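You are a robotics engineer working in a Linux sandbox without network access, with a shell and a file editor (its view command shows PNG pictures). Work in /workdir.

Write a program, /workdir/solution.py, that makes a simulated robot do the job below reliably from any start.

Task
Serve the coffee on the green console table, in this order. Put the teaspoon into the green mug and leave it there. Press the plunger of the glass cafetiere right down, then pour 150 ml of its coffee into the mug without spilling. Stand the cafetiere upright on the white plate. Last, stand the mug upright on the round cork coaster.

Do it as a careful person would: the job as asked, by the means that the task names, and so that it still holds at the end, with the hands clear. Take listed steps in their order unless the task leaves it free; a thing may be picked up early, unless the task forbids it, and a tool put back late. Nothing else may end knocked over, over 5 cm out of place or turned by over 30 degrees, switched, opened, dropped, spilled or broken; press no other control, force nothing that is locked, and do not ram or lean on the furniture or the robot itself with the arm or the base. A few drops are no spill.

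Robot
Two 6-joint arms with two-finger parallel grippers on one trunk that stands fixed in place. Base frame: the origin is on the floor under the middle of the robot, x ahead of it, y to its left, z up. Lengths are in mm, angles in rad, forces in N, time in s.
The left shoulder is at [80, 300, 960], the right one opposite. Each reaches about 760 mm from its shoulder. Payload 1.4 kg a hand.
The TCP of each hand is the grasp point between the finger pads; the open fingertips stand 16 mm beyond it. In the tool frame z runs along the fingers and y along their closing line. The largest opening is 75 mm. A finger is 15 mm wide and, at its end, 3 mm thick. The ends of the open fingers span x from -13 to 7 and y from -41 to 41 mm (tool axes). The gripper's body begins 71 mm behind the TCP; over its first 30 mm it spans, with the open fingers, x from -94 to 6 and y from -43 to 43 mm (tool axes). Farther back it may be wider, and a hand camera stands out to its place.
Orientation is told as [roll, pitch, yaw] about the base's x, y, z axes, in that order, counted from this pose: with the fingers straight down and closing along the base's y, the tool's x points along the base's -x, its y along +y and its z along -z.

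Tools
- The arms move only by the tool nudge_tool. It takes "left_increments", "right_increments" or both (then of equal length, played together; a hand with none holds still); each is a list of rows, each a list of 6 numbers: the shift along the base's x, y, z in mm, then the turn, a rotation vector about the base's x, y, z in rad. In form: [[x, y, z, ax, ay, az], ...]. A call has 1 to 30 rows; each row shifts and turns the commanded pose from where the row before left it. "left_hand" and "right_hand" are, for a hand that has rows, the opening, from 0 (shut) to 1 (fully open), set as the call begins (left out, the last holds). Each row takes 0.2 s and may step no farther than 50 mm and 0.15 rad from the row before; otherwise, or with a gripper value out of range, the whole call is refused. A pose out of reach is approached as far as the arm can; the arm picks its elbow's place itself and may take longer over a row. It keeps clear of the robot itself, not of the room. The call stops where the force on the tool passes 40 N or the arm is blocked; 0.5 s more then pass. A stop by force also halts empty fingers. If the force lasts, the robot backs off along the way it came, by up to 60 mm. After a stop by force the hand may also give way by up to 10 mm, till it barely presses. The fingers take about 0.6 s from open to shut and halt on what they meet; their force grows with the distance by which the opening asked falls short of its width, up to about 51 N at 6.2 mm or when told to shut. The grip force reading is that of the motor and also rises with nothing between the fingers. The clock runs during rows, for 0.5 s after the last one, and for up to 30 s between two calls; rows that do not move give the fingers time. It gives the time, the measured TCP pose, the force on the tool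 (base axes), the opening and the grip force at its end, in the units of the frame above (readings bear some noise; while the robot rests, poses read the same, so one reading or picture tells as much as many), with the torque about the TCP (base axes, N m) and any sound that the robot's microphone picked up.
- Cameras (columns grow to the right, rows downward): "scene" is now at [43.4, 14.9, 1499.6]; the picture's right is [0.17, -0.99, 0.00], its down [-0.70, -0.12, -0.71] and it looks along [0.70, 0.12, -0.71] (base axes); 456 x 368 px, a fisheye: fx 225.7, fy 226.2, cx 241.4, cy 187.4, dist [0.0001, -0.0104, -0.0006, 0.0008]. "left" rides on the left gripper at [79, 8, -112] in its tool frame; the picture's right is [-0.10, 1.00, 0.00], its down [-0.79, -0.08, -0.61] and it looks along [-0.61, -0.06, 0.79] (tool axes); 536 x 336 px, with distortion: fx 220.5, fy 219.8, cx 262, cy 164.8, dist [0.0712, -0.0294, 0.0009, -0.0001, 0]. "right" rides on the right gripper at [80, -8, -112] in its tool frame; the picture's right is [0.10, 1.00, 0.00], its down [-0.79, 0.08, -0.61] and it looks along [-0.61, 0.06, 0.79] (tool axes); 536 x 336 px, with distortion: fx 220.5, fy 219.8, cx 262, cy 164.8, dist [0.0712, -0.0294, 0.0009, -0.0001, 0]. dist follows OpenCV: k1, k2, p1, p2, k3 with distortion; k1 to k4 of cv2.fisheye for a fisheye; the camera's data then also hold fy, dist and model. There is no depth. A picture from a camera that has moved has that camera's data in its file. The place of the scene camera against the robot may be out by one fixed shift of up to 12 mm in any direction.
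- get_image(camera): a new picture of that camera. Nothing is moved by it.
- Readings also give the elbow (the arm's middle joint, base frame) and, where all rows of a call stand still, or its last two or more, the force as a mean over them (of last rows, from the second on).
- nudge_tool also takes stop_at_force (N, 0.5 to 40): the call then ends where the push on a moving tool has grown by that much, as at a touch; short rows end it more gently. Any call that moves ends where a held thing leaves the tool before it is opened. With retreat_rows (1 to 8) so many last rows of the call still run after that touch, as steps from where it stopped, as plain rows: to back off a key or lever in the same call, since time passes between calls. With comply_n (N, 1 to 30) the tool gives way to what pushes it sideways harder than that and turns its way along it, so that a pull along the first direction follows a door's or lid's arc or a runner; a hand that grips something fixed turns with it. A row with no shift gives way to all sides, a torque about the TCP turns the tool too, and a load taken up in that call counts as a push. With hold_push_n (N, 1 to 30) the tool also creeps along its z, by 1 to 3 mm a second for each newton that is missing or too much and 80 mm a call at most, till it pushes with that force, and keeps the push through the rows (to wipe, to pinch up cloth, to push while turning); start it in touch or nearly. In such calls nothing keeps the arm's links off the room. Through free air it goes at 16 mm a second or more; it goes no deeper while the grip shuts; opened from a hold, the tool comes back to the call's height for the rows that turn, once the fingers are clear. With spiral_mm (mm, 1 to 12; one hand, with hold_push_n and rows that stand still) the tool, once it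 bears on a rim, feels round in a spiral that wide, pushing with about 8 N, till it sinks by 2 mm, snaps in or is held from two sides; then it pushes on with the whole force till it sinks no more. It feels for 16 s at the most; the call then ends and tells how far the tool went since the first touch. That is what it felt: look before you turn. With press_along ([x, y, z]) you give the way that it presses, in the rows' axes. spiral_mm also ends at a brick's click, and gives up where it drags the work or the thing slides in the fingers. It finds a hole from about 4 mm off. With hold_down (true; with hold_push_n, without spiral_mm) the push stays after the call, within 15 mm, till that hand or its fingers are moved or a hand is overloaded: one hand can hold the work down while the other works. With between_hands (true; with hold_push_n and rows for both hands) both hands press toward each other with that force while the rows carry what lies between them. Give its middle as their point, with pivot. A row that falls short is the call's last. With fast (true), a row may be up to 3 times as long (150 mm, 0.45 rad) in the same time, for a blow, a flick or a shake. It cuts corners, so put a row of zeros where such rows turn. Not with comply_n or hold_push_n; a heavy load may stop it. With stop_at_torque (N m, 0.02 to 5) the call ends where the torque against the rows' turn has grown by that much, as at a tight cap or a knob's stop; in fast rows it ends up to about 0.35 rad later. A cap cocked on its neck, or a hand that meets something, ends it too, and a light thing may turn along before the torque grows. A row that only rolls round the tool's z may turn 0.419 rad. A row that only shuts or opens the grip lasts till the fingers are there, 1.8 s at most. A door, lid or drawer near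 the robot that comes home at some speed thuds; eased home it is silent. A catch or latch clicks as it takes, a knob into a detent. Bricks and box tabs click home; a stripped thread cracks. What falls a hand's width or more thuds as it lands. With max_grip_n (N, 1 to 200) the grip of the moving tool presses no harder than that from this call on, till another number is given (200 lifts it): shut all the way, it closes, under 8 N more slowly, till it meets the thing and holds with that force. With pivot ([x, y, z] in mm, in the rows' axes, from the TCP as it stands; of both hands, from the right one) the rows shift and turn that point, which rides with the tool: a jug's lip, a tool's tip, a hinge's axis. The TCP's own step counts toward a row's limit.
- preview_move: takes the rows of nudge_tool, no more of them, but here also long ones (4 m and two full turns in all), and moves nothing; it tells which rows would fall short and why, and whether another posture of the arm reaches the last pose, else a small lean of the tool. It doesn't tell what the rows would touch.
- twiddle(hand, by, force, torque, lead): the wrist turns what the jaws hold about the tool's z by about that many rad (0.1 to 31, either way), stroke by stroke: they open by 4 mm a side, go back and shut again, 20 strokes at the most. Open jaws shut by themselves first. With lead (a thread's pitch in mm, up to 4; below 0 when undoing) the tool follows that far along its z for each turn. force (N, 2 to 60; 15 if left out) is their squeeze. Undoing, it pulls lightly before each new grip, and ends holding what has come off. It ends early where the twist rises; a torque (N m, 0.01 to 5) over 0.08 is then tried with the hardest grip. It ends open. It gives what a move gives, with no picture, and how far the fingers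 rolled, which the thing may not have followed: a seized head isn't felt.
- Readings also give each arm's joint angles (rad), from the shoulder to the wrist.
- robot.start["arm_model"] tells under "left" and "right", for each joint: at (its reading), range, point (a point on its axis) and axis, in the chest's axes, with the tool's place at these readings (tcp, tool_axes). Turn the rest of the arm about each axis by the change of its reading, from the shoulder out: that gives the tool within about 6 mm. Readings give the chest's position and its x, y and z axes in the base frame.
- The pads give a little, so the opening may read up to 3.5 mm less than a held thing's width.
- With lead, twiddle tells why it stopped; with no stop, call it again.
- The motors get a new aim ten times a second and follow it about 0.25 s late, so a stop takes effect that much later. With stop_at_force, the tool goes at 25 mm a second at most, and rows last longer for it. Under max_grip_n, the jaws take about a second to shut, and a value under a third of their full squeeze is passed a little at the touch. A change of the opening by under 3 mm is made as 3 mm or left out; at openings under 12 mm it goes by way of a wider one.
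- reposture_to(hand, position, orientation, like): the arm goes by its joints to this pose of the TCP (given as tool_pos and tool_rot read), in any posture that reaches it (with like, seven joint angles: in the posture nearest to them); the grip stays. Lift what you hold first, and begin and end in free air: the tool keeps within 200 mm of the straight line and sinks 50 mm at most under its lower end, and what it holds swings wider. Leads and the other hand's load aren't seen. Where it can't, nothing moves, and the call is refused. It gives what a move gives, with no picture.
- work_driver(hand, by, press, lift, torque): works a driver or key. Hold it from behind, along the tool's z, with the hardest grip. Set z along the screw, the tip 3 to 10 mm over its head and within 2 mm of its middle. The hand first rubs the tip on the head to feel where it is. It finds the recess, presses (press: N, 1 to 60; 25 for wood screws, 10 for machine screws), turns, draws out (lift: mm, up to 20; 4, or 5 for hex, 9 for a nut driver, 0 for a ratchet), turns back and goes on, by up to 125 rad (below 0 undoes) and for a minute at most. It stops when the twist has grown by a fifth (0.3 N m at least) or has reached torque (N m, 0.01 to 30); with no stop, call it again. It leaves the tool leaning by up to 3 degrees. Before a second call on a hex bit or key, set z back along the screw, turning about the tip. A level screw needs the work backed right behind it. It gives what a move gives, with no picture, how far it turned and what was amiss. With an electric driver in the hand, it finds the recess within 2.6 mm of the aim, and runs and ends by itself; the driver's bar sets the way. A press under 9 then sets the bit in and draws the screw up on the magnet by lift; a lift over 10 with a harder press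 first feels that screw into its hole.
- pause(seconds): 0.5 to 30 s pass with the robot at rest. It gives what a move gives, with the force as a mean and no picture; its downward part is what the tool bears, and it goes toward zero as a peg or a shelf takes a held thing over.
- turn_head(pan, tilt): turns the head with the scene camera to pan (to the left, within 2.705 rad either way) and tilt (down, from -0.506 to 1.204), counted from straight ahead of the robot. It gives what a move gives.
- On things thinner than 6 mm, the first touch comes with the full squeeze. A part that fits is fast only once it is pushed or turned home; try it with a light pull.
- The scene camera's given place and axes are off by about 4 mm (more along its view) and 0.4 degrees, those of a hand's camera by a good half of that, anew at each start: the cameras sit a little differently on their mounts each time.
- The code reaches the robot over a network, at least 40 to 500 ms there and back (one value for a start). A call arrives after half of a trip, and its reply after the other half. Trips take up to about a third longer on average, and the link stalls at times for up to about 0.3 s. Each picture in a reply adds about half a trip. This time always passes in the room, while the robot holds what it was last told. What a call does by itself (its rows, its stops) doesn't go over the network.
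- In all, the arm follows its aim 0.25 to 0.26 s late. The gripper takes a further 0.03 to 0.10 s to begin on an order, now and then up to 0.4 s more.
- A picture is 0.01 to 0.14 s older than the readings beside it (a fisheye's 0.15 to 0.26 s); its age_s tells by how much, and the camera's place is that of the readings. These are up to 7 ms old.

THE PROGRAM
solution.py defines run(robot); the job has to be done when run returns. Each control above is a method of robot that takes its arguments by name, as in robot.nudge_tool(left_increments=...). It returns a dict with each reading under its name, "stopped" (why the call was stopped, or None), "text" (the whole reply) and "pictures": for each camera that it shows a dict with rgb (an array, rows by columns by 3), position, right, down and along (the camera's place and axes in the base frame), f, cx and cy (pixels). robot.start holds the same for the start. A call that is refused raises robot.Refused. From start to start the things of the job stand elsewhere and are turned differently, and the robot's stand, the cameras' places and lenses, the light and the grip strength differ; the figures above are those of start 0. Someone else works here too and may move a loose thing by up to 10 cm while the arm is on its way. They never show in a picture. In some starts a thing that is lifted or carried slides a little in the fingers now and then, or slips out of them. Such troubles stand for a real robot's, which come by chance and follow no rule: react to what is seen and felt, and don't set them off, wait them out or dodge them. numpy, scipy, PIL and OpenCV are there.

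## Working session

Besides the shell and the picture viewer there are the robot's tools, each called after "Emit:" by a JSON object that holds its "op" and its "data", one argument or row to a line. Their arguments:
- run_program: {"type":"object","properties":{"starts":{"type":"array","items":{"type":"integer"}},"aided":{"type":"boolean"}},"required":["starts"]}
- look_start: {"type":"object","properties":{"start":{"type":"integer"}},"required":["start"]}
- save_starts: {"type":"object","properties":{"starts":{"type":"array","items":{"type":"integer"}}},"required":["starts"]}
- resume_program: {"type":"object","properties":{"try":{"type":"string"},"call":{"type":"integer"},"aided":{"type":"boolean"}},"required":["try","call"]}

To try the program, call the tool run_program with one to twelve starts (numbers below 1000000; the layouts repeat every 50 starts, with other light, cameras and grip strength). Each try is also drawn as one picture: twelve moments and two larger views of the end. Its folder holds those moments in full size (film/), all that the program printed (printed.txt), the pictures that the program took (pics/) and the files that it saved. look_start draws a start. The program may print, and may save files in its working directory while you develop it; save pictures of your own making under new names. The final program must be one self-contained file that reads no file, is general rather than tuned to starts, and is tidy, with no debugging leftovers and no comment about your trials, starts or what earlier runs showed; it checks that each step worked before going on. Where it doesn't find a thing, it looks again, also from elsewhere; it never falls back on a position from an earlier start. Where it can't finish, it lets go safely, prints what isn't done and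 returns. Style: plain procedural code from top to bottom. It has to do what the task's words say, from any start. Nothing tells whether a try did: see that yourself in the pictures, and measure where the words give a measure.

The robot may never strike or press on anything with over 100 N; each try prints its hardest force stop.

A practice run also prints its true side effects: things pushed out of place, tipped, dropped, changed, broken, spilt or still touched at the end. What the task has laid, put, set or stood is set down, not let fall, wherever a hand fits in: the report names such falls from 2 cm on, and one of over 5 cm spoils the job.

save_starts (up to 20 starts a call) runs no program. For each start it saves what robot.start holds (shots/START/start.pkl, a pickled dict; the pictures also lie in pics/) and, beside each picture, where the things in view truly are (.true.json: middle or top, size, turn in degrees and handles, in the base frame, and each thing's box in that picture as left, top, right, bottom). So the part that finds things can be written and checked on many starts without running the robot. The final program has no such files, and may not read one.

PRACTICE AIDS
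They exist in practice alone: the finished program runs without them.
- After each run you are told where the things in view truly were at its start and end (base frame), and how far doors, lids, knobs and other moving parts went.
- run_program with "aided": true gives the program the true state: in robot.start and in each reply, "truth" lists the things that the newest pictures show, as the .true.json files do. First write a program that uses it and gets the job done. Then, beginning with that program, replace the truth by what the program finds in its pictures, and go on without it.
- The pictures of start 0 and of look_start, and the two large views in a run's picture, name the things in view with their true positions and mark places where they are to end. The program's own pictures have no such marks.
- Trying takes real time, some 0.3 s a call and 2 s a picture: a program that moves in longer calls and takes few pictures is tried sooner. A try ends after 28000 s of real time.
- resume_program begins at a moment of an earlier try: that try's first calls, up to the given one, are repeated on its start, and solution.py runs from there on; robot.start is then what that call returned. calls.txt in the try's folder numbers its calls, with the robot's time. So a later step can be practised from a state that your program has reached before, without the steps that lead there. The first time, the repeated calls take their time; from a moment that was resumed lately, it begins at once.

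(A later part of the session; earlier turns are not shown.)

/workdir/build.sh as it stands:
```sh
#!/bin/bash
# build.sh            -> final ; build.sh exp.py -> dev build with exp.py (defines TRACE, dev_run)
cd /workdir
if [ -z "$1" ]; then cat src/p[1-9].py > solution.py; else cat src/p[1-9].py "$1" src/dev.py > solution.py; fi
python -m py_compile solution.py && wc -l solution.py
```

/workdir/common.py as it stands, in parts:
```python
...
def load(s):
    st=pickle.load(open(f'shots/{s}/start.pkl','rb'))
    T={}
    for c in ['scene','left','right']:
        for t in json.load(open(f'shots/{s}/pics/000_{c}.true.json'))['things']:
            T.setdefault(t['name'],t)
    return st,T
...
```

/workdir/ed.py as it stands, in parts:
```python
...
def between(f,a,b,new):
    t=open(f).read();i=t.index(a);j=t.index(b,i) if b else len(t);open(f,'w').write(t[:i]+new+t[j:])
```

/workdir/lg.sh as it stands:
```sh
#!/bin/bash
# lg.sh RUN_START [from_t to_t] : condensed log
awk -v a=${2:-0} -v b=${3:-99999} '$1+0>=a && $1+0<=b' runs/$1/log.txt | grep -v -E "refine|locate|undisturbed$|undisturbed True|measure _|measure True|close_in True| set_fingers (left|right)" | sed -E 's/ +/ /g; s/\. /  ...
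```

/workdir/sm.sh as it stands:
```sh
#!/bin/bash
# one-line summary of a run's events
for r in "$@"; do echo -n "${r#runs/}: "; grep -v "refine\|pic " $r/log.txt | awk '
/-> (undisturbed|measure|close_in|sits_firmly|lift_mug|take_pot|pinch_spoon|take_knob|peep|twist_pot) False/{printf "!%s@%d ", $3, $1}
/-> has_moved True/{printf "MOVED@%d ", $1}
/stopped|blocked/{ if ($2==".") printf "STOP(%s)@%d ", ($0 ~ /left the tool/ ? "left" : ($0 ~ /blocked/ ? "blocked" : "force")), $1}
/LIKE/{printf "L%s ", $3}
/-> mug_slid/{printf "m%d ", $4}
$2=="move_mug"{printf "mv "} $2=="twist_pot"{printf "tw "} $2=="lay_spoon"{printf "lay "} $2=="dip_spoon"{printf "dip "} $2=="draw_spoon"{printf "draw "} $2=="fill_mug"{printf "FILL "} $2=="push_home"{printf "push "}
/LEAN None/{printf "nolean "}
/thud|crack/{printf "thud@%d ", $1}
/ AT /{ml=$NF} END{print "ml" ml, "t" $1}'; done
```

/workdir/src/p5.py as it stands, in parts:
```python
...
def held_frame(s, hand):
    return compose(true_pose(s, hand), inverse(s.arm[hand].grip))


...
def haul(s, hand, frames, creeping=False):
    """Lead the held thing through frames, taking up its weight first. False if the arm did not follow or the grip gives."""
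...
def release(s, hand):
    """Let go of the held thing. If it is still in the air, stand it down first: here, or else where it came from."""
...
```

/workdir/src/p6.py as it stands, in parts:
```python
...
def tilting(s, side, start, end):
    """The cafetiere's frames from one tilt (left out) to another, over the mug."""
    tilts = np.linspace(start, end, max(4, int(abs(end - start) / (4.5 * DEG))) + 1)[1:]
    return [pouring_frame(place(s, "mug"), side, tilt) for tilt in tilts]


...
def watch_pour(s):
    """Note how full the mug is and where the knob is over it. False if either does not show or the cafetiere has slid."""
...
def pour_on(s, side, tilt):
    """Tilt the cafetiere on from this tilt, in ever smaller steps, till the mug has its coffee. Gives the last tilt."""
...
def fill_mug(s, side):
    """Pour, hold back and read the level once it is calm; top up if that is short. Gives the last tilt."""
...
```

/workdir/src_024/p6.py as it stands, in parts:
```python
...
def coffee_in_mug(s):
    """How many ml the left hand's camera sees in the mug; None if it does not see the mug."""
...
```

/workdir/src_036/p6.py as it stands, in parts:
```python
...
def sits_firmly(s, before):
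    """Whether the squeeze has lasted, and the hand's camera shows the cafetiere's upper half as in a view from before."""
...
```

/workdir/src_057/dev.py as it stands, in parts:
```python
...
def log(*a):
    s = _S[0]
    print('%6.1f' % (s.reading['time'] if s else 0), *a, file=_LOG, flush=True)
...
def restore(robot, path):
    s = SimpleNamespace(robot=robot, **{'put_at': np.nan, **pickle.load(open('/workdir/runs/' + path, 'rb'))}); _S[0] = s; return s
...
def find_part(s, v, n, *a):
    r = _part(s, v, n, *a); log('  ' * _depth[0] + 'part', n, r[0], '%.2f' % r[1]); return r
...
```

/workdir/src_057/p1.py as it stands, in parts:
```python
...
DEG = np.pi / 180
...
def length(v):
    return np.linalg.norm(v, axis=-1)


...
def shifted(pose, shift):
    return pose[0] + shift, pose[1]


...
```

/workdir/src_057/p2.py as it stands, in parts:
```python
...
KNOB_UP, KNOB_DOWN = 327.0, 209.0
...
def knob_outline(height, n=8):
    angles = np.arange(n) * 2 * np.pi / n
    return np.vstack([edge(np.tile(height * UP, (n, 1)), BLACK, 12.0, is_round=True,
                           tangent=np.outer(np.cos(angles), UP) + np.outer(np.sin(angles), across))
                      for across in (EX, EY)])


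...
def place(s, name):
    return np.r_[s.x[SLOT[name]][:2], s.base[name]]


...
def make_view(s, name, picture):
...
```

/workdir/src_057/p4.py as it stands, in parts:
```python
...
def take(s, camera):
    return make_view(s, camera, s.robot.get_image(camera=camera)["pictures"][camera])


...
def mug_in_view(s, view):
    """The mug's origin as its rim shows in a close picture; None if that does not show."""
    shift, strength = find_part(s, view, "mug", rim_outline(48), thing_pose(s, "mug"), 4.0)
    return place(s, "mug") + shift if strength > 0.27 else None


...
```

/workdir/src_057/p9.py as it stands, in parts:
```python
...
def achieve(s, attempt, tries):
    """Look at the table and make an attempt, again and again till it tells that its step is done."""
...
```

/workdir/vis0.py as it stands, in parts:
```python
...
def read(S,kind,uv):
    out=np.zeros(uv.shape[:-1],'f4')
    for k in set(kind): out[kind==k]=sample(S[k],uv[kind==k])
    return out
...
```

Emit:
{"op": "resume_program", "data": {
  "try": "056_start158",
  "call": 180
}}

```text
start 158: the program ran to its end; ended at 547 s after 129 calls; force stops 0; side effects: none; picture: runs/058_start158/film.png
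truly, at the start (base frame, mm): teaspoon middle [432.0, 249.0, 919.0], turned 102.0 degrees; green mug middle [597.0, 184.0, 962.0], turned -21.0 degrees; cafetiere plunger middle [552.0, 0.0, 1115.0], slid to 0.2 (shut 0.0, open 118.0); cafetiere middle [553.0, 28.0, 996.0], turned 88.0 degrees; side plate middle [490.0, -263.0, 922.0], turned 79.0 degrees; coaster middle [460.0, 424.0, 915.0], turned -33.0 degrees; left console drawer middle [547.0, 226.0, 808.0], slid to 0.0 (shut 0.0, open 270.0); fork middle [598.0, 227.0, 798.0], turned -180.0 degrees; middle console drawer middle [547.0, -90.0, 808.0], slid to 0.0 (shut 0.0, open 270.0); right console drawer middle [547.0, -407.0, 808.0], slid to 0.0 (shut 0.0, open 270.0); colander middle [590.0, 245.0, 604.0], turned -145.0 degrees; cafetiere lid middle [552.0, 0.0, 1094.0], turned 88.0 degrees; mixing bowl middle [590.0, 245.0, 578.0], turned -180.0 degrees; blender dial middle [641.0, -518.0, 986.0], turned to 0.0 degrees (shut 0.0, open 90.0)
truly, at the end (base frame, mm): teaspoon middle [433.0, 115.0, 976.0], turned -109.0 degrees; green mug middle [450.0, 113.0, 962.0], turned 19.0 degrees; cafetiere plunger middle [487.0, -264.0, 1004.0], slid to 118.0 (shut 0.0, open 118.0); cafetiere middle [510.0, -279.0, 1002.0], turned -33.0 degrees; side plate middle [490.0, -263.0, 922.0], turned 79.0 degrees; coaster middle [460.0, 424.0, 915.0], turned -33.0 degrees; cafetiere lid middle [487.0, -264.0, 1100.0], turned -32.0 degrees; blender dial middle [641.0, -518.0, 986.0], turned to 0.0 degrees (shut 0.0, open 90.0); right console drawer middle [547.0, -407.0, 808.0], slid to 0.0 (shut 0.0, open 270.0); grey cookbook middle [730.0, -390.0, 1054.0], turned -180.0 degrees; black cookbook middle [732.0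, -350.0, 1058.0], turned -180.0 degrees; red cookbook middle [734.0, -310.0, 1051.0], turned -180.0 degrees; white cookbook middle [737.0, -276.0, 1041.0], turned -180.0 degrees; blender middle [738.0, -518.0, 1000.0], turned -90.0 degrees; cream cookbook middle [738.0, -249.0, 1039.0], turned -180.0 degrees; blender rotor middle [738.0, -518.0, 1099.0], turned to -0.0 degrees (shut 0.0, open 360.0)
truly, parts that move: cafetiere plunger slides from 0 (shut) to 118 (open) mm: 0.2 at the start, 0.2 to 118 on the way, 118 at the end; left console drawer slides from 0 (shut) to 270 (open) mm: 0 at the start, 0 to 0 on the way, 0 at the end; middle console drawer slides from 0 (shut) to 270 (open) mm: 0 at the start, 0 to 0 on the way, 0 at the end; right console drawer slides from 0 (shut) to 270 (open) mm: 0 at the start, 0 to 0 on the way, 0 at the end; blender dial turns from 0 (shut) to 90 (open) degrees: 0 at the start, 0 to 0 on the way, 0 at the end; blender rotor turns from 0 (shut) to 360 (open) degrees: -0 at the start, -0 to -0 on the way, -0 at the end
```

```bash
cd /workdir && export OMP_NUM_THREADS=1 && W=170 ./lg.sh 058_start158 | grep -v pic | head -24; ./sm.sh runs/058*; python vw.py 058_start158 0.8 3 0- 1- 2- 3- 4- 5- 6- 7- 8-
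```

```text
 386.6 part mug [-0.3 -0 0.7] 0.54
 386.6 ML 0 tilt 44.9
 386.6 part knob [-0.7 5.6 -5.4] 0.62
 386.6 part knob [-1 5.7 -5.1] 0.62
 386.6 True
 390.0  r 10 <[394 -96 1010] h-34 p18 r2> err [-1.3 -1.1 -1.9] [0.2 0.6 0] lag 53 F [-1.4,-8.1,-11.7] gap 11.0 56.5 w8.7 
 390.0 release right
 390.0 set_down right [439.7 -9.1 -2.2]
 393.1  r 11 <[392 -96 984] h-35 p18 r0> err [-0.2 0.8 3.8] [1.5 -1 -0.4] lag 4 F [-2.3,-0.1,1.1] gap 10.8 56.0 w0.0 
 393.1 let_go right 41.00 [10.3 -0 -96.5]
 393.9  r 1 <[392 -96 984] h-35 p18 r0> err [0.5 1.2 4.7] [0.7 -1 0] lag 5 F [-2.1,0.9,1.6] gap 10.8 56.1 w0.0 
 395.3 -> set_fingers 40.90
 397.2  r 7 <[314 -42 1004] h-27 p18 r0> err [0.6 0.4 0.5] [0.4 0.3 -0.4] lag 4 F [0.6,-7.1,-1.8] gap 40.9 0.1 w0.0 
 397.2 travel left <[310 410 1100] h-25 p38 r0> gap=0
 402.0  l 18 <[310 410 1100] h-25 p38 r-0> err [-2.2 -0.9 -1.7] [-0.1 0.2 -0.2] lag 2 F [0.9,-2.0,-0.5] gap 0.0 41.0 w0.0 
 402.0 travel right <[310 -410 1100] h25 p38 r-0> gap=0
 411.4  r 38 <[310 -410 1100] h25 p38 r0> err [0.7 -1.7 -0.5] [-0.8 0 -0.7] lag 2 F [2.1,-0.3,1.9] gap 0.0 33.0 w0.0 
 411.4 best_stance _ pot _
 411.4 -> best_stance (92.84,[433 -10 -2.1],912.00,_)
 411.4 AT coaster [455.4 434 -2.1] mug [432 113.4 16.9] plate [490.8 -256.7 -1.4] pot [434.2 -10.8 -121.9] knob 209.0 lean 58 ml 0
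 411.4 SNAP 1 calls 18
 411.4 pour_coffee
 411.4 place_mug
 411.4 -> place_mug True
058_start158: tw L0.77 FILL L0.95 L0.92 L0.96 L0.96 L0.98 L0.94 L0.85 L0.45 L0.76 L0.89 L0.91 ml148 t546.6
```

View /workdir/v/a.png

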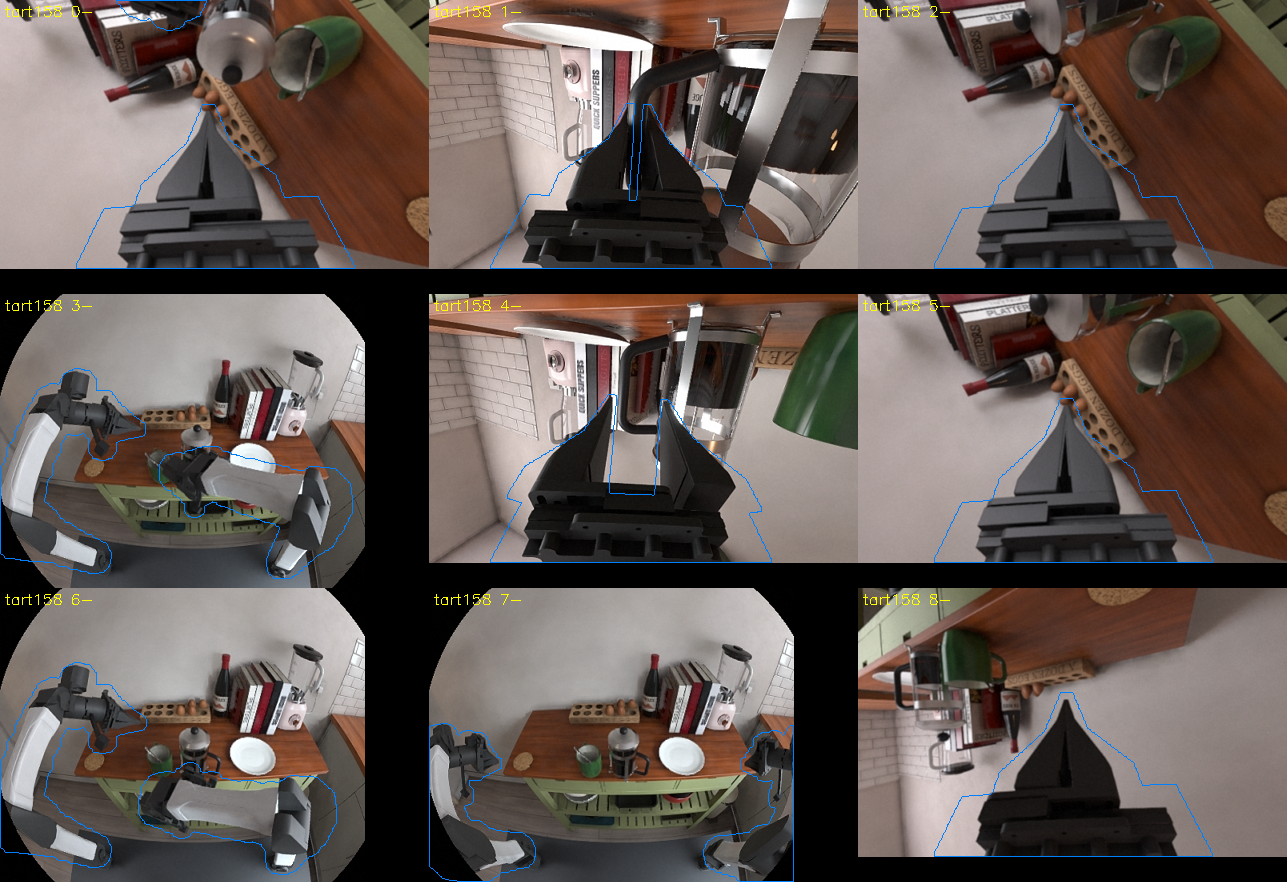

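```bash
cd /workdir && cat > src/x8.py <<'E'

TRACE = 'sits_firmly carry best_stance'
K, GRIP, TRIES = open('/workdir/resume.txt').read().split()
def dev_run(robot):
    RUN = '056_start158'
    s = restore(robot, RUN + '/snap_1.pkl')
    VV = pickle.load(open('/workdir/runs/%s/views.pkl' % RUN, 'rb'))[0]; V = VV[11]
    s.reading, s.x, s.cov, s.known, s.knob, s.base = V[2:8]
    s.held, s.lean, s.arm, s.slant = V[8]['held'], V[8]['lean'], V[8]['arm'], V[8]['slant']
    s.arm['left'].view = None; s.arm['right'].view = make_view(s, 'right', V[1]); s.peeped = place(s, 'mug')
    side = -85 * DEG
    real, done = globals()['follow'], []
    def weak(s, hand, poses, weights=None, *c, **o):
        done.append(1)
        if len(done) == int(K):
            real(s, hand, poses, weights, *c, max_grip_n=float(GRIP)); return real(s, hand, poses[-1:] * 2, max_grip_n=200)
        return real(s, hand, poses, weights, *c, **o)
    globals()['follow'] = weak
    tilt = fill_mug(s, side); take(s, 'left')
    haul(s, 'right', tilting(s, side, tilt, 0))
    take(s, 'right'); take(s, 'left'); take(s, 'scene')
    release(s, 'right')
    take(s, 'right'); take(s, 'left'); take(s, 'scene')
    if int(TRIES) and not achieve(s, pour_coffee, int(TRIES)): print('failed')
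E
echo "4 22 0" > resume.txt; ./build.sh src/x8.py
```

```text
2062 solution.py
```

Emit:
{"op": "resume_program", "data": {
  "try": "056_start158",
  "call": 178
}}

```text
start 158: the program ran to its end; ended at 457 s after 91 calls; force stops 0; side effects: none; picture: runs/059_start158/film.png
truly, at the start (base frame, mm): teaspoon middle [432.0, 249.0, 919.0], turned 102.0 degrees; green mug middle [597.0, 184.0, 962.0], turned -21.0 degrees; cafetiere plunger middle [552.0, 0.0, 1115.0], slid to 0.2 (shut 0.0, open 118.0); cafetiere middle [553.0, 28.0, 996.0], turned 88.0 degrees; side plate middle [490.0, -263.0, 922.0], turned 79.0 degrees; coaster middle [460.0, 424.0, 915.0], turned -33.0 degrees; left console drawer middle [547.0, 226.0, 808.0], slid to 0.0 (shut 0.0, open 270.0); fork middle [598.0, 227.0, 798.0], turned -180.0 degrees; middle console drawer middle [547.0, -90.0, 808.0], slid to 0.0 (shut 0.0, open 270.0); right console drawer middle [547.0, -407.0, 808.0], slid to 0.0 (shut 0.0, open 270.0); colander middle [590.0, 245.0, 604.0], turned -145.0 degrees; cafetiere lid middle [552.0, 0.0, 1094.0], turned 88.0 degrees; mixing bowl middle [590.0, 245.0, 578.0], turned -180.0 degrees; blender dial middle [641.0, -518.0, 986.0], turned to 0.0 degrees (shut 0.0, open 90.0)
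truly, at the end (base frame, mm): teaspoon middle [433.0, 115.0, 976.0], turned -109.0 degrees; green mug middle [450.0, 113.0, 962.0], turned 19.0 degrees; cafetiere plunger middle [433.0, -20.0, 998.0], slid to 118.0 (shut 0.0, open 118.0); cafetiere middle [420.0, -44.0, 996.0], turned -118.0 degrees; side plate middle [490.0, -263.0, 922.0], turned 79.0 degrees; coaster middle [460.0, 424.0, 915.0], turned -33.0 degrees; cafetiere lid middle [433.0, -20.0, 1094.0], turned -117.0 degrees; middle console drawer middle [547.0, -90.0, 808.0], slid to 0.0 (shut 0.0, open 270.0); left console drawer middle [547.0, 226.0, 808.0], slid to 0.0 (shut 0.0, open 270.0); egg middle [735.0, -8.0, 968.0], turned 180.0 degrees; egg middle [735.0, 47.0, 968.0], turned 180.0 degrees
truly, parts that move: cafetiere plunger slides from 0 (shut) to 118 (open) mm: 0.2 at the start, 0.2 to 118 on the way, 118 at the end; left console drawer slides from 0 (shut) to 270 (open) mm: 0 at the start, 0 to 0 on the way, 0 at the end; middle console drawer slides from 0 (shut) to 270 (open) mm: 0 at the start, 0 to 0 on the way, 0 at the end; right console drawer slides from 0 (shut) to 270 (open) mm: 0 at the start, 0 to 0 on the way, 0 at the end; blender dial turns from 0 (shut) to 90 (open) degrees: 0 at the start, 0 to 0 on the way, 0 at the end
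```

```bash
cd /workdir && export OMP_NUM_THREADS=1 && W=170 ./lg.sh 059_start158 | grep -v "pic\|part mug\|sits_firmly right" | head -22; ./sm.sh runs/059*; echo "4 13 0" > resume.txt
```

```text
 383.9 fill_mug -1.48
 385.5  r 4 <[409 -100 1030] h-28 p13 r-6> err [0.1 0.6 -6.6] [0.6 1.1 0.2] lag 62 F [0.0,0.2,-10.7] gap 11.0 56.1 w8.7 
 385.5 LIKE 0.74 [1 1]
 385.5 -> sits_firmly True
 387.0  r 4 <[421 -101 1049] h-23 p10 r-15> err [0.4 -1.3 -3.5] [-0.3 0.2 -0.1] lag 60 F [2.7,6.2,-8.4] gap 11.0 55.9 w8.7 
 387.0 LIKE 0.88 [0 0]
 387.0 -> sits_firmly True
 388.6  r 4 <[434 -97 1066] h-17 p9 r-24> err [-0.9 -1.1 -2.8] [-0.5 0.1 -0.2] lag 72 F [-2.8,-3.1,-14.3] gap 11.0 55.6 w8.7 
 388.6 LIKE 0.98 [0 0]
 388.6 -> sits_firmly True
 390.0  r 4 <[446 -87 1079] h-12 p10 r-34> err [-0.4 -3.1 0.9] [-0.4 -0.5 -0.6] lag 59 F [-4.4,-4.5,-10.9] gap 11.4 23.8 w8.7 
 391.5  r 2 <[446 -87 1079] h-12 p10 r-34> err [0.1 -1.9 0.7] [-0.1 -0.2 -0.4] lag 59 F [-3.0,-1.9,-9.6] gap 11.0 56.7 w8.7 
 391.5 LIKE 0.73 [4 4]
 391.5 -> sits_firmly True
 393.1  r 4 <[458 -71 1089] h-8 p13 r-44> err [0.3 -2.1 1.2] [-0.7 -0.5 -0.3] lag 59 F [0.0,0.6,-8.1] gap 11.0 55.3 w8.7 
 393.1 LIKE 0.98 [0 0]
 393.1 -> sits_firmly True
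 393.1 pour_on -1.48 0.79
 393.1 ML 0 tilt 45.8
 393.1 part knob [-9.5 7.7 -3.4] 0.61
 393.1 part knob [-6.3 6.2 -6.2] 0.61
 395.0  r 4 <[461 -73 1094] h-8 p13 r-46> err [-0.7 -1.6 -0.4] [-0.6 -0.3 -0.1] lag 61 F [-3.5,-3.8,-12.2] gap 11.0 56.4 w8.7 
059_start158: FILL L0.74 L0.88 L0.98 L0.73 L0.98 L0.38 L0.85 L0.97 L0.93 L0.95 L0.89 L0.98 L0.96 L0.90 L0.95 ml157 t456.1
```

Emit:
{"op": "resume_program", "data": {
  "try": "056_start158",
  "call": 178
}}

```text
start 158: the program ran to its end; ended at 454 s after 87 calls; force stops 0; side effects: none; picture: runs/060_start158/film.png
truly, at the start (base frame, mm): teaspoon middle [432.0, 249.0, 919.0], turned 102.0 degrees; green mug middle [597.0, 184.0, 962.0], turned -21.0 degrees; cafetiere plunger middle [552.0, 0.0, 1115.0], slid to 0.2 (shut 0.0, open 118.0); cafetiere middle [553.0, 28.0, 996.0], turned 88.0 degrees; side plate middle [490.0, -263.0, 922.0], turned 79.0 degrees; coaster middle [460.0, 424.0, 915.0], turned -33.0 degrees; left console drawer middle [547.0, 226.0, 808.0], slid to 0.0 (shut 0.0, open 270.0); fork middle [598.0, 227.0, 798.0], turned -180.0 degrees; middle console drawer middle [547.0, -90.0, 808.0], slid to 0.0 (shut 0.0, open 270.0); right console drawer middle [547.0, -407.0, 808.0], slid to 0.0 (shut 0.0, open 270.0); colander middle [590.0, 245.0, 604.0], turned -145.0 degrees; cafetiere lid middle [552.0, 0.0, 1094.0], turned 88.0 degrees; mixing bowl middle [590.0, 245.0, 578.0], turned -180.0 degrees; blender dial middle [641.0, -518.0, 986.0], turned to 0.0 degrees (shut 0.0, open 90.0)
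truly, at the end (base frame, mm): teaspoon middle [433.0, 115.0, 976.0], turned -109.0 degrees; green mug middle [450.0, 113.0, 962.0], turned 19.0 degrees; cafetiere plunger middle [430.0, -15.0, 998.0], slid to 118.0 (shut 0.0, open 118.0); cafetiere middle [419.0, -41.0, 996.0], turned -113.0 degrees; side plate middle [490.0, -263.0, 922.0], turned 79.0 degrees; coaster middle [460.0, 424.0, 915.0], turned -33.0 degrees; cafetiere lid middle [430.0, -15.0, 1094.0], turned -112.0 degrees; middle console drawer middle [547.0, -90.0, 808.0], slid to 0.0 (shut 0.0, open 270.0); left console drawer middle [547.0, 226.0, 808.0], slid to 0.0 (shut 0.0, open 270.0); egg middle [735.0, 47.0, 968.0], turned 180.0 degrees; egg middle [735.0, -8.0, 968.0], turned 180.0 degrees
truly, parts that move: cafetiere plunger slides from 0 (shut) to 118 (open) mm: 0.2 at the start, 0.2 to 118 on the way, 118 at the end; left console drawer slides from 0 (shut) to 270 (open) mm: 0 at the start, 0 to 0 on the way, 0 at the end; middle console drawer slides from 0 (shut) to 270 (open) mm: 0 at the start, 0 to 0 on the way, 0 at the end; right console drawer slides from 0 (shut) to 270 (open) mm: 0 at the start, 0 to 0 on the way, 0 at the end; blender dial turns from 0 (shut) to 90 (open) degrees: 0 at the start, 0 to 0 on the way, 0 at the end
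```

```bash
cd /workdir && export OMP_NUM_THREADS=1 && W=170 ./lg.sh 060_start158 | grep -v "pic\|part mug\|sits_firmly" | sed -n 7,22p; ./sm.sh runs/060*; grep -E "part knob| ML |LIKE" runs/059_start158/log.txt | awk '/ML/{printf "\n%s %s %s |",$1,$3,$5} /knob|LIKE/{ $1="";$2=""; printf "%s",$0}' | tail -18
```

```text
 388.5 LIKE 0.98 [0 0]
 390.0  r 4 <[446 -87 1079] h-12 p10 r-34> err [-0.2 -2.7 0.1] [-0.4 -0.3 -0.3] lag 60 F [-3.5,-3.3,-10.4] gap 11.6 13.9 w8.7 
 391.4  r 2 <[446 -87 1079] h-12 p10 r-34> err [0.1 -2.2 0.1] [-0 -0.1 -0.2] lag 60 F [-3.8,-4.3,-10.3] gap 11.0 55.8 w8.7 
 391.4 LIKE 0.91 [9 8]
 393.0  r 4 <[458 -71 1089] h-8 p13 r-44> err [0.5 -2.2 0.8] [-0.6 -0.6 -0.4] lag 59 F [-4.6,-5.7,-12.4] gap 11.0 56.9 w8.7 
 393.0 LIKE 0.98 [1 1]
 393.0 pour_on -1.48 0.79
 393.0 ML 0 tilt 45.7
 393.0 part knob [0.3 6.6 -5.6] 0.66
 393.0 part knob [-0.3 6.8 -5] 0.66
 394.8  r 4 <[459 -74 1094] h-8 p13 r-46> err [0.3 -1.5 -2.4] [-0.8 -0.1 -0.4] lag 62 F [-2.3,-3.8,-11.3] gap 11.0 56.2 w8.7 
 394.8 ML 0 tilt 47.1
 394.8 part knob [2.2 1.9 -3.6] 0.63
 394.8 part knob [0.9 2.5 -2.5] 0.63
 396.5  r 4 <[458 -73 1097] h-8 p13 r-47> err [-0.2 -1 -0.3] [-0.9 -0.1 -0.2] lag 59 F [-1.6,-2.1,-7.5] gap 11.0 56.3 w8.7 
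 396.5 ML 0 tilt 48.6
060_start158: FILL L0.76 L0.80 L0.98 L0.91 L0.98 L0.40 L0.81 L0.96 L0.90 L0.98 L0.96 L0.99 L0.98 ml149 t453.9
412.0 0 59.3 |  knob [-2. 3.1 -1.3] 0.53  knob [-1.2 2.7 -1.9] 0.53
413.8 0 60.3 |  knob [-1.7 3.2 -0.8] 0.52  knob [-1. 2.9 -1.4] 0.52
415.5 0 61.9 |  knob [-1.4 3.5 -0.8] 0.49  knob [-0.8 3.2 -1.4] 0.49
417.2 2 63.4 |  knob [-1.2 3.2 -1.2] 0.48  knob [-0.8 3. -1.6] 0.48
418.9 4 64.3 |  knob [-1.7 3.8 -0.7] 0.49  knob [-0.9 3.5 -1.4] 0.49
420.6 42 65.5 |  knob [-1.7 3.7 -0.1] 0.49  knob [-0.7 3.3 -0.9] 0.49
422.5 70 66.6 |  knob [-1. 3.1 -1. ] 0.45  0.38 [ -6 -14]
424.2 103 67.0 |  knob [-1.1 3.5 -0.7] 0.47  knob [-0.5 3.3 -1.3] 0.47
425.9 113 67.4 |  knob [-0.8 3.2 -1.4] 0.43  0.85 [-2 2]
427.7 130 67.8 |  knob [-0.5 3.2 -1.6] 0.43  0.97 [-1 0]
429.5 135 67.8 |  knob [-0.5 3.3 -1.4] 0.43  0.93 [0 1]
431.3 136 68.0 |  knob [-0.2 3.4 -1.4] 0.44  0.95 [0 0]
433.2 134 68.0 |  knob [-0.5 3.4 -1.2] 0.43  0.89 [0 1]
435.0 137 68.0 |  knob [-0.8 3.6 -0.9] 0.43  0.98 [0 0]
436.8 139 68.3 |  knob [-0.2 3.5 -1.1] 0.42  0.96 [0 0]
438.5 143 68.3 |  knob [-0.4 3.6 -1.6] 0.42  0.90 [0 0]
440.2 145 68.4 |  knob [-0.8 3.9 -1.1] 0.42  0.95 [0 0]
445.1 157 54.7 |  knob [-3. 4.9 -1.6] 0.52  knob [-1.9 4.4 -2.6] 0.53
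```

```bash
cd /workdir && python - <<'E'
import glob,re,numpy as np
o=[]
for r in sorted(glob.glob('runs/04*/log.txt')+glob.glob('runs/03[5-9]*/log.txt')+glob.glob('runs/050*/log.txt')):
    L=[l for l in open(r) if 'part knob' in l]
    if len(L)<20: continue
    v=np.array([float(l.split()[-1]) for l in L]); o.append((round(v.min(),2),r[5:17]))
print(sorted(o)[:12],len(o))
E
cat > e.py <<'E'
from ed import *
between('src/p6.py','def watch_pour(s):','def pour_on(','''def watch_pour(s):
    """Note how full the mug is and where the knob is over it. False if either does not show or the cafetiere has slid."""
    arm, firm, view = s.arm["right"], sits_firmly(s, "right"), take(s, "left")
    mug, frame = mug_in_view(s, view), held_frame(s, "right")
    if mug is None:
        return False
    if length(mug - s.peeped) < 5:      # found better before the lid came over it
        mug = s.peeped
    poured = coffee_in_mug(s, view, mug) or s.poured
    arm.weight, s.poured = arm.weight - 0.0098 * (poured - s.poured), poured
    knob = "knob", knob_outline(KNOB_DOWN, 16), shifted(frame, mug - place(s, "mug"))
    slid, strength = find_part(s, view, *knob, 22.0, 0.15)
    if not firm or strength > 0.4 and length(slid) > 28:
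        return False
    slid, strength = find_part(s, view, *knob, 10.0)
    if strength > 0.4 and length(slid) > 6:
        arm.grip = shifted(arm.grip, -0.5 * slid @ frame[1])
    return strength > 0.3


''')
E
PYTHONPATH=/workdir python e.py; ./build.sh src/x8.py; echo "4 7 3" > resume.txt
```

```text
[(np.float64(0.18), '038_start142'), (np.float64(0.21), '037_start110'), (np.float64(0.29), '037_start118'), (np.float64(0.4), '037_start106'), (np.float64(0.41), '038_start131'), (np.float64(0.42), '036_start110'), (np.float64(0.42), '037_start116'), (np.float64(0.42), '037_start121'), (np.float64(0.43), '038_start132'), (np.float64(0.44), '036_start103'), (np.float64(0.44), '036_start138'), (np.float64(0.45), '036_start112')] 33
2062 solution.py
```

Emit:
{"op": "resume_program", "data": {
  "try": "056_start158",
  "call": 178
}}

```text
start 158: the program ran to its end; ended at 652 s after 141 calls; force stops 0; side effects: none; picture: runs/061_start158/film.png
truly, at the start (base frame, mm): teaspoon middle [432.0, 249.0, 919.0], turned 102.0 degrees; green mug middle [597.0, 184.0, 962.0], turned -21.0 degrees; cafetiere plunger middle [552.0, 0.0, 1115.0], slid to 0.2 (shut 0.0, open 118.0); cafetiere middle [553.0, 28.0, 996.0], turned 88.0 degrees; side plate middle [490.0, -263.0, 922.0], turned 79.0 degrees; coaster middle [460.0, 424.0, 915.0], turned -33.0 degrees; left console drawer middle [547.0, 226.0, 808.0], slid to 0.0 (shut 0.0, open 270.0); fork middle [598.0, 227.0, 798.0], turned -180.0 degrees; middle console drawer middle [547.0, -90.0, 808.0], slid to 0.0 (shut 0.0, open 270.0); right console drawer middle [547.0, -407.0, 808.0], slid to 0.0 (shut 0.0, open 270.0); colander middle [590.0, 245.0, 604.0], turned -145.0 degrees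; cafetiere lid middle [552.0, 0.0, 1094.0], turned 88.0 degrees; mixing bowl middle [590.0, 245.0, 578.0], turned -180.0 degrees; blender dial middle [641.0, -518.0, 986.0], turned to 0.0 degrees (shut 0.0, open 90.0)
truly, at the end (base frame, mm): teaspoon middle [433.0, 115.0, 976.0], turned -109.0 degrees; green mug middle [450.0, 113.0, 962.0], turned 19.0 degrees; cafetiere plunger middle [406.0, -22.0, 995.0], slid to 118.0 (shut 0.0, open 118.0); cafetiere middle [396.0, -46.0, 987.0], turned -113.0 degrees; side plate middle [490.0, -263.0, 922.0], turned 79.0 degrees; coaster middle [460.0, 424.0, 915.0], turned -33.0 degrees; blender dial middle [641.0, -518.0, 986.0], turned to 0.0 degrees (shut 0.0, open 90.0); right console drawer middle [547.0, -407.0, 808.0], slid to 0.0 (shut 0.0, open 270.0); cafetiere lid middle [378.0, -32.0, 1086.0], turned -112.0 degrees; left console drawer middle [547.0, 226.0, 808.0], slid to 0.0 (shut 0.0, open 270.0); grey cookbook middle [730.0, -390.0, 1054.0], turned -180.0 degrees; black cookbook middle [732.0, -350.0, 1058.0], turned -180.0 degrees; blender jug middle [710.0, -524.0, 1195.0], turned -168.0 degrees; blender rotor middle [738.0, -518.0, 1099.0], turned to -0.0 degrees (shut 0.0, open 360.0); red cookbook middle [734.0, -310.0, 1051.0], turned -180.0 degrees
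truly, parts that move: cafetiere plunger slides from 0 (shut) to 118 (open) mm: 0.2 at the start, 0.2 to 118 on the way, 118 at the end; left console drawer slides from 0 (shut) to 270 (open) mm: 0 at the start, 0 to 0 on the way, 0 at the end; middle console drawer slides from 0 (shut) to 270 (open) mm: 0 at the start, 0 to 0 on the way, 0 at the end; right console drawer slides from 0 (shut) to 270 (open) mm: 0 at the start, 0 to 0 on the way, 0 at the end; blender dial turns from 0 (shut) to 90 (open) degrees: 0 at the start, 0 to 0 on the way, 0 at the end; blender rotor turns from 0 (shut) to 360 (open) degrees: -0 at the start, -0 to -0 on the way, -0 at the end
failed
```

```bash
cd /workdir && export OMP_NUM_THREADS=1 && W=170 ./lg.sh 061_start158 | grep -v "pic\|part mug\|sits_firmly right" | sed -n 10,62p; ./sm.sh runs/061*; python vw.py 061_start158 0.8 3 2- 3- 4- 5- 6- 7- 8- 9- 10-
```

```text
 388.6 -> sits_firmly True
 390.1  r 4 <[446 -87 1079] h-12 p10 r-34> err [0.1 -2.4 0.4] [-0.2 -0.3 -0.4] lag 60 F [-4.7,-4.8,-11.3] gap 14.8 10.1 w8.7 
 391.6  r 2 <[446 -87 1079] h-12 p10 r-34> err [-0.9 0.1 0.6] [-0.3 -0.1 -0] lag 59 F [-3.1,-3.6,-10.6] gap 11.0 56.7 w8.7 
 391.6 LIKE 0.81 [7 10]
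 391.6 -> sits_firmly True
 393.1  r 4 <[458 -71 1089] h-8 p13 r-44> err [0.6 -1.9 0.3] [-0.6 -0.4 -0.3] lag 60 F [-6.6,-7.8,-12.6] gap 11.0 55.3 w8.7 
 393.1 LIKE 0.98 [0 0]
 393.1 -> sits_firmly True
 393.1 pour_on -1.48 0.79
 393.1 LIKE 1.00 [0 0]
 393.1 -> sits_firmly True
 393.1 ML 0 tilt 45.6
 393.1 part knob [-0.3 6.8 -5.4] 0.64
 393.1 part knob [-0.6 6.9 -5.1] 0.64
 395.1  r 4 <[459 -74 1094] h-8 p13 r-46> err [-0.2 -0.9 -4] [-1.4 0.2 0.1] lag 64 F [-2.0,-2.4,-11.9] gap 11.0 56.4 w8.7 
 395.1 LIKE 0.99 [0 0]
 395.1 -> sits_firmly True
 395.1 ML 0 tilt 47.6
 395.1 part knob [2.5 1.9 -3.4] 0.62
 395.1 part knob [1.1 2.5 -2.1] 0.62
 397.0  r 4 <[459 -73 1097] h-8 p13 r-47> err [-0.4 -1.3 -1.6] [-0.7 -0.1 -0.1] lag 61 F [-2.0,-4.3,-11.6] gap 11.0 56.3 w8.7 
 397.0 LIKE 0.99 [0 0]
 397.0 -> sits_firmly True
 397.0 ML 0 tilt 48.3
 397.0 part knob [2.5 1.6 -3.3] 0.63
 397.0 part knob [1.2 2.3 -2.1] 0.63
 398.8  r 4 <[458 -72 1100] h-9 p12 r-48> err [-0.9 -3 -2.4] [-0.9 0 0] lag 61 F [-3.8,-4.2,-12.3] gap 11.0 55.9 w8.7 
 398.8 LIKE 0.99 [0 0]
 398.8 -> sits_firmly True
 398.8 ML 0 tilt 49.8
 398.8 part knob [2.7 2 -3.1] 0.62
 398.8 part knob [1.5 2.5 -2] 0.62
 400.6  r 4 <[458 -71 1103] h-9 p12 r-50> err [-1 -3.1 -0.9] [-0.6 -0.1 -0.2] lag 59 F [-2.4,-4.7,-11.0] gap 11.0 55.8 w8.7 
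 400.6 LIKE 0.98 [0 0]
 400.6 -> sits_firmly True
 400.6 ML 0 tilt 50.8
 400.6 part knob [3.6 1.8 -3.7] 0.63
 400.6 part knob [1.6 2.6 -2.1] 0.63
 402.5  r 4 <[458 -69 1106] h-9 p12 r-51> err [-0 -2.9 0.2] [-1 -0 -0.1] lag 57 F [-1.7,-3.2,-9.4] gap 11.0 56.1 w8.7 
 402.5 LIKE 0.89 [0 0]
 402.5 -> sits_firmly True
 402.5 ML 0 tilt 52.5
 402.5 part knob [3 1.9 -2.8] 0.61
 402.5 part knob [1.5 2.6 -1.5] 0.61
 404.3  r 4 <[458 -68 1109] h-9 p11 r-52> err [-1.4 -2.5 -0.7] [-0.7 -0.1 -0.3] lag 57 F [-3.2,-4.6,-11.2] gap 11.0 56.1 w8.7 
 404.3 LIKE 0.93 [0 0]
 404.3 -> sits_firmly True
 404.3 ML 0 tilt 53.5
 404.3 part knob [3.2 1.9 -3.1] 0.59
 404.3 part knob [1.8 2.6 -1.8] 0.59
 406.1  r 4 <[458 -67 1112] h-10 p11 r-53> err [-1.8 -3 -0.4] [-1.3 -0.1 -0.3] lag 56 F [-3.0,-5.9,-10.8] gap 11.0 55.7 w8.7 
 406.1 LIKE 0.87 [0 0]
 406.1 -> sits_firmly True
061_start158: FILL L0.74 L0.88 L0.98 L0.81 L0.98 L1.00 L0.99 L0.99 L0.99 L0.98 L0.89 L0.93 L0.87 L0.85 L0.87 L0.86 L0.86 L0.95 L0.85 L0.93 L0.96 L0.95 L0.84 L0.96 L0.86 L0.97 L0.92 L0.93 L0.96 L0.99 L0.99 L0.98 L0.55 ml149 t651.2
```

View /workdir/v/a.png

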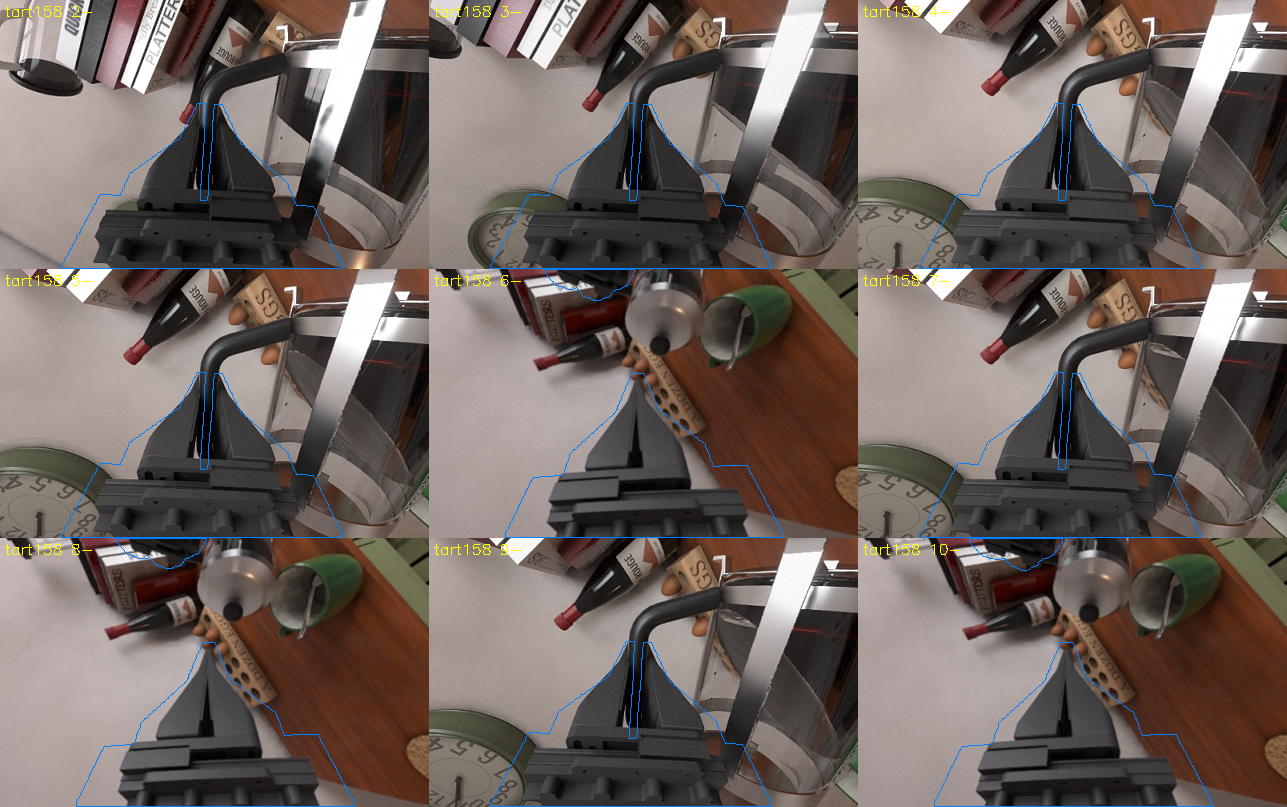

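```bash
cd /workdir && export OMP_NUM_THREADS=1 && W=190 ./lg.sh 061_start158 440 540 | grep -v "part mug\|sits_firmly" | head -60; N=$(grep -B4 "release right" runs/061_start158/log.txt | grep -o "pic [0-9]* right" | awk '{print $2}'); python vw.py 061_start158 0.8 3 $N- $((N+1))- $((N+2))- $((N+3))- $((N+4))- $((N+5))- $((N+6))- $((N+7))- $((N+8))-
```

```text
 441.3  r 4 <[456 -47 1140] h-12 p7 r-67> err [-1.2 -2.7 3.9] [0.1 -1.1 -0.3] lag 40 F [-2.8,-2.5,-7.1] gap 11.0 56.1 w7.3 
 441.3 pic 57 right
 441.3 LIKE 0.98 [0 0]
 441.3 pic 58 left
 441.3 ML 146 tilt 68.0
 441.3 part knob [4.5 2.5 -2.2] 0.44
 441.3 part knob [2.7 3.1 -0.6] 0.44
 441.3 -> pour_on 1.19
 443.2  r 4 <[458 -67 1112] h-10 p11 r-53> err [-0.1 -2.3 -3.9] [-0.7 -0.3 -0.1] lag 49 F [3.4,6.0,-4.3] gap 11.0 56.7 w7.3 
 446.2 pic 59 right
 446.2 LIKE 0.55 [0 0]
 446.2 pic 60 left
 446.2 ML 149 tilt 54.9
 446.2 part knob [2.3 3.7 -3.5] 0.52
 446.2 part knob [1 4.2 -2.4] 0.53
 446.2 -> fill_mug 0.94
 446.2 pic 61 left
 449.9  r 12 <[394 -96 1009] h-34 p18 r2> err [-0 -2.4 1.1] [0.2 -0.1 -0.3] lag 42 F [-1.8,-8.8,-9.7] gap 10.8 56.3 w7.2 
 449.9 pic 62 right
 449.9 pic 63 left
 449.9 pic 64 scene
 449.9 release right
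 449.9 set_down right [442.4 -10.7 -2.2]
 453.1  r 11 <[394 -98 983] h-35 p18 r-0> err [2.8 3.4 7.6] [1.7 -1.8 -0.1] lag 8 F [0.5,-1.0,0.4] gap 10.8 56.1 w0.0 
 453.1 let_go right 41.00 [10.3 -0 -96.5]
 454.0  r 1 <[394 -98 983] h-35 p18 r-0> err [2 2.4 6.4] [0.8 -2.3 -0] lag 14 F [-0.2,3.6,2.8] gap 10.8 56.0 w0.0 
 455.4 -> set_fingers 40.90
 457.5  r 7 <[317 -43 1003] h-27 p18 r-0> err [0.5 -3.1 0.2] [0.2 0 -0] lag 7 F [0.5,-7.7,-1.4] gap 40.9 0.0 w0.0 
 457.5 pic 65 right
 457.5 pic 66 left
 457.5 pic 67 scene
 457.5 travel left <[310 410 1100] h-25 p38 r0> gap=0
 462.2  l 18 <[310 410 1100] h-25 p38 r-0> err [-1.9 0.2 -1.2] [-0.1 0.4 0.1] lag 3 F [2.1,0.7,2.8] gap 0.0 41.1 w0.0 
 462.2 travel right <[310 -410 1100] h25 p38 r-0> gap=0
 471.6  r 40 <[310 -410 1100] h25 p38 r0> err [0.4 -2.2 -0.5] [-0.5 -0.1 -0.7] lag 2 F [-0.4,-0.9,-0.5] gap 0.0 34.1 w0.0 
 471.6 pic 68 scene
 471.6 pic 69 left
 471.6 pic 70 right
 471.6 best_stance _ pot _
 471.6 -> best_stance (2.46,[350 -542 2],912.00,_)
 471.6 best_stance _ pot _
 471.6 -> best_stance (-5.67,[616.1 -242 -1.5],916.00,_)
 471.6 travel left <[320 270 1170] h-12 p40 r0>
 505.2  l 13 <[320 270 1170] h-12 p40 r-0> err [-1.1 0.1 1.2] [0.1 -0.4 -0.1] lag 6 F [-0.6,1.6,-4.6] gap 0.0 41.3 w0.0 
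 505.2 travel right <[320 -270 1170] h12 p40 r-0>
 508.6  r 13 <[320 -270 1170] h12 p40 r0> err [-0.6 -3.3 1.3] [-0.5 -0.5 -0.3] lag 6 F [-0.9,-2.0,-3.4] gap 0.0 34.8 w0.0 
 509.8 pic 71 scene
 509.8 pic 72 left
 509.8 pic 73 right
 509.8 best_stance _ pot _
 509.8 -> best_stance (7.35,[318 -537 1.7],912.00,_)
 509.8 best_stance _ pot _
 509.8 -> best_stance (2.65,[403.2 -309.9 -1.2],916.00,_)
 509.8 travel left <[310 410 1100] h-25 p38 r0> gap=0
```

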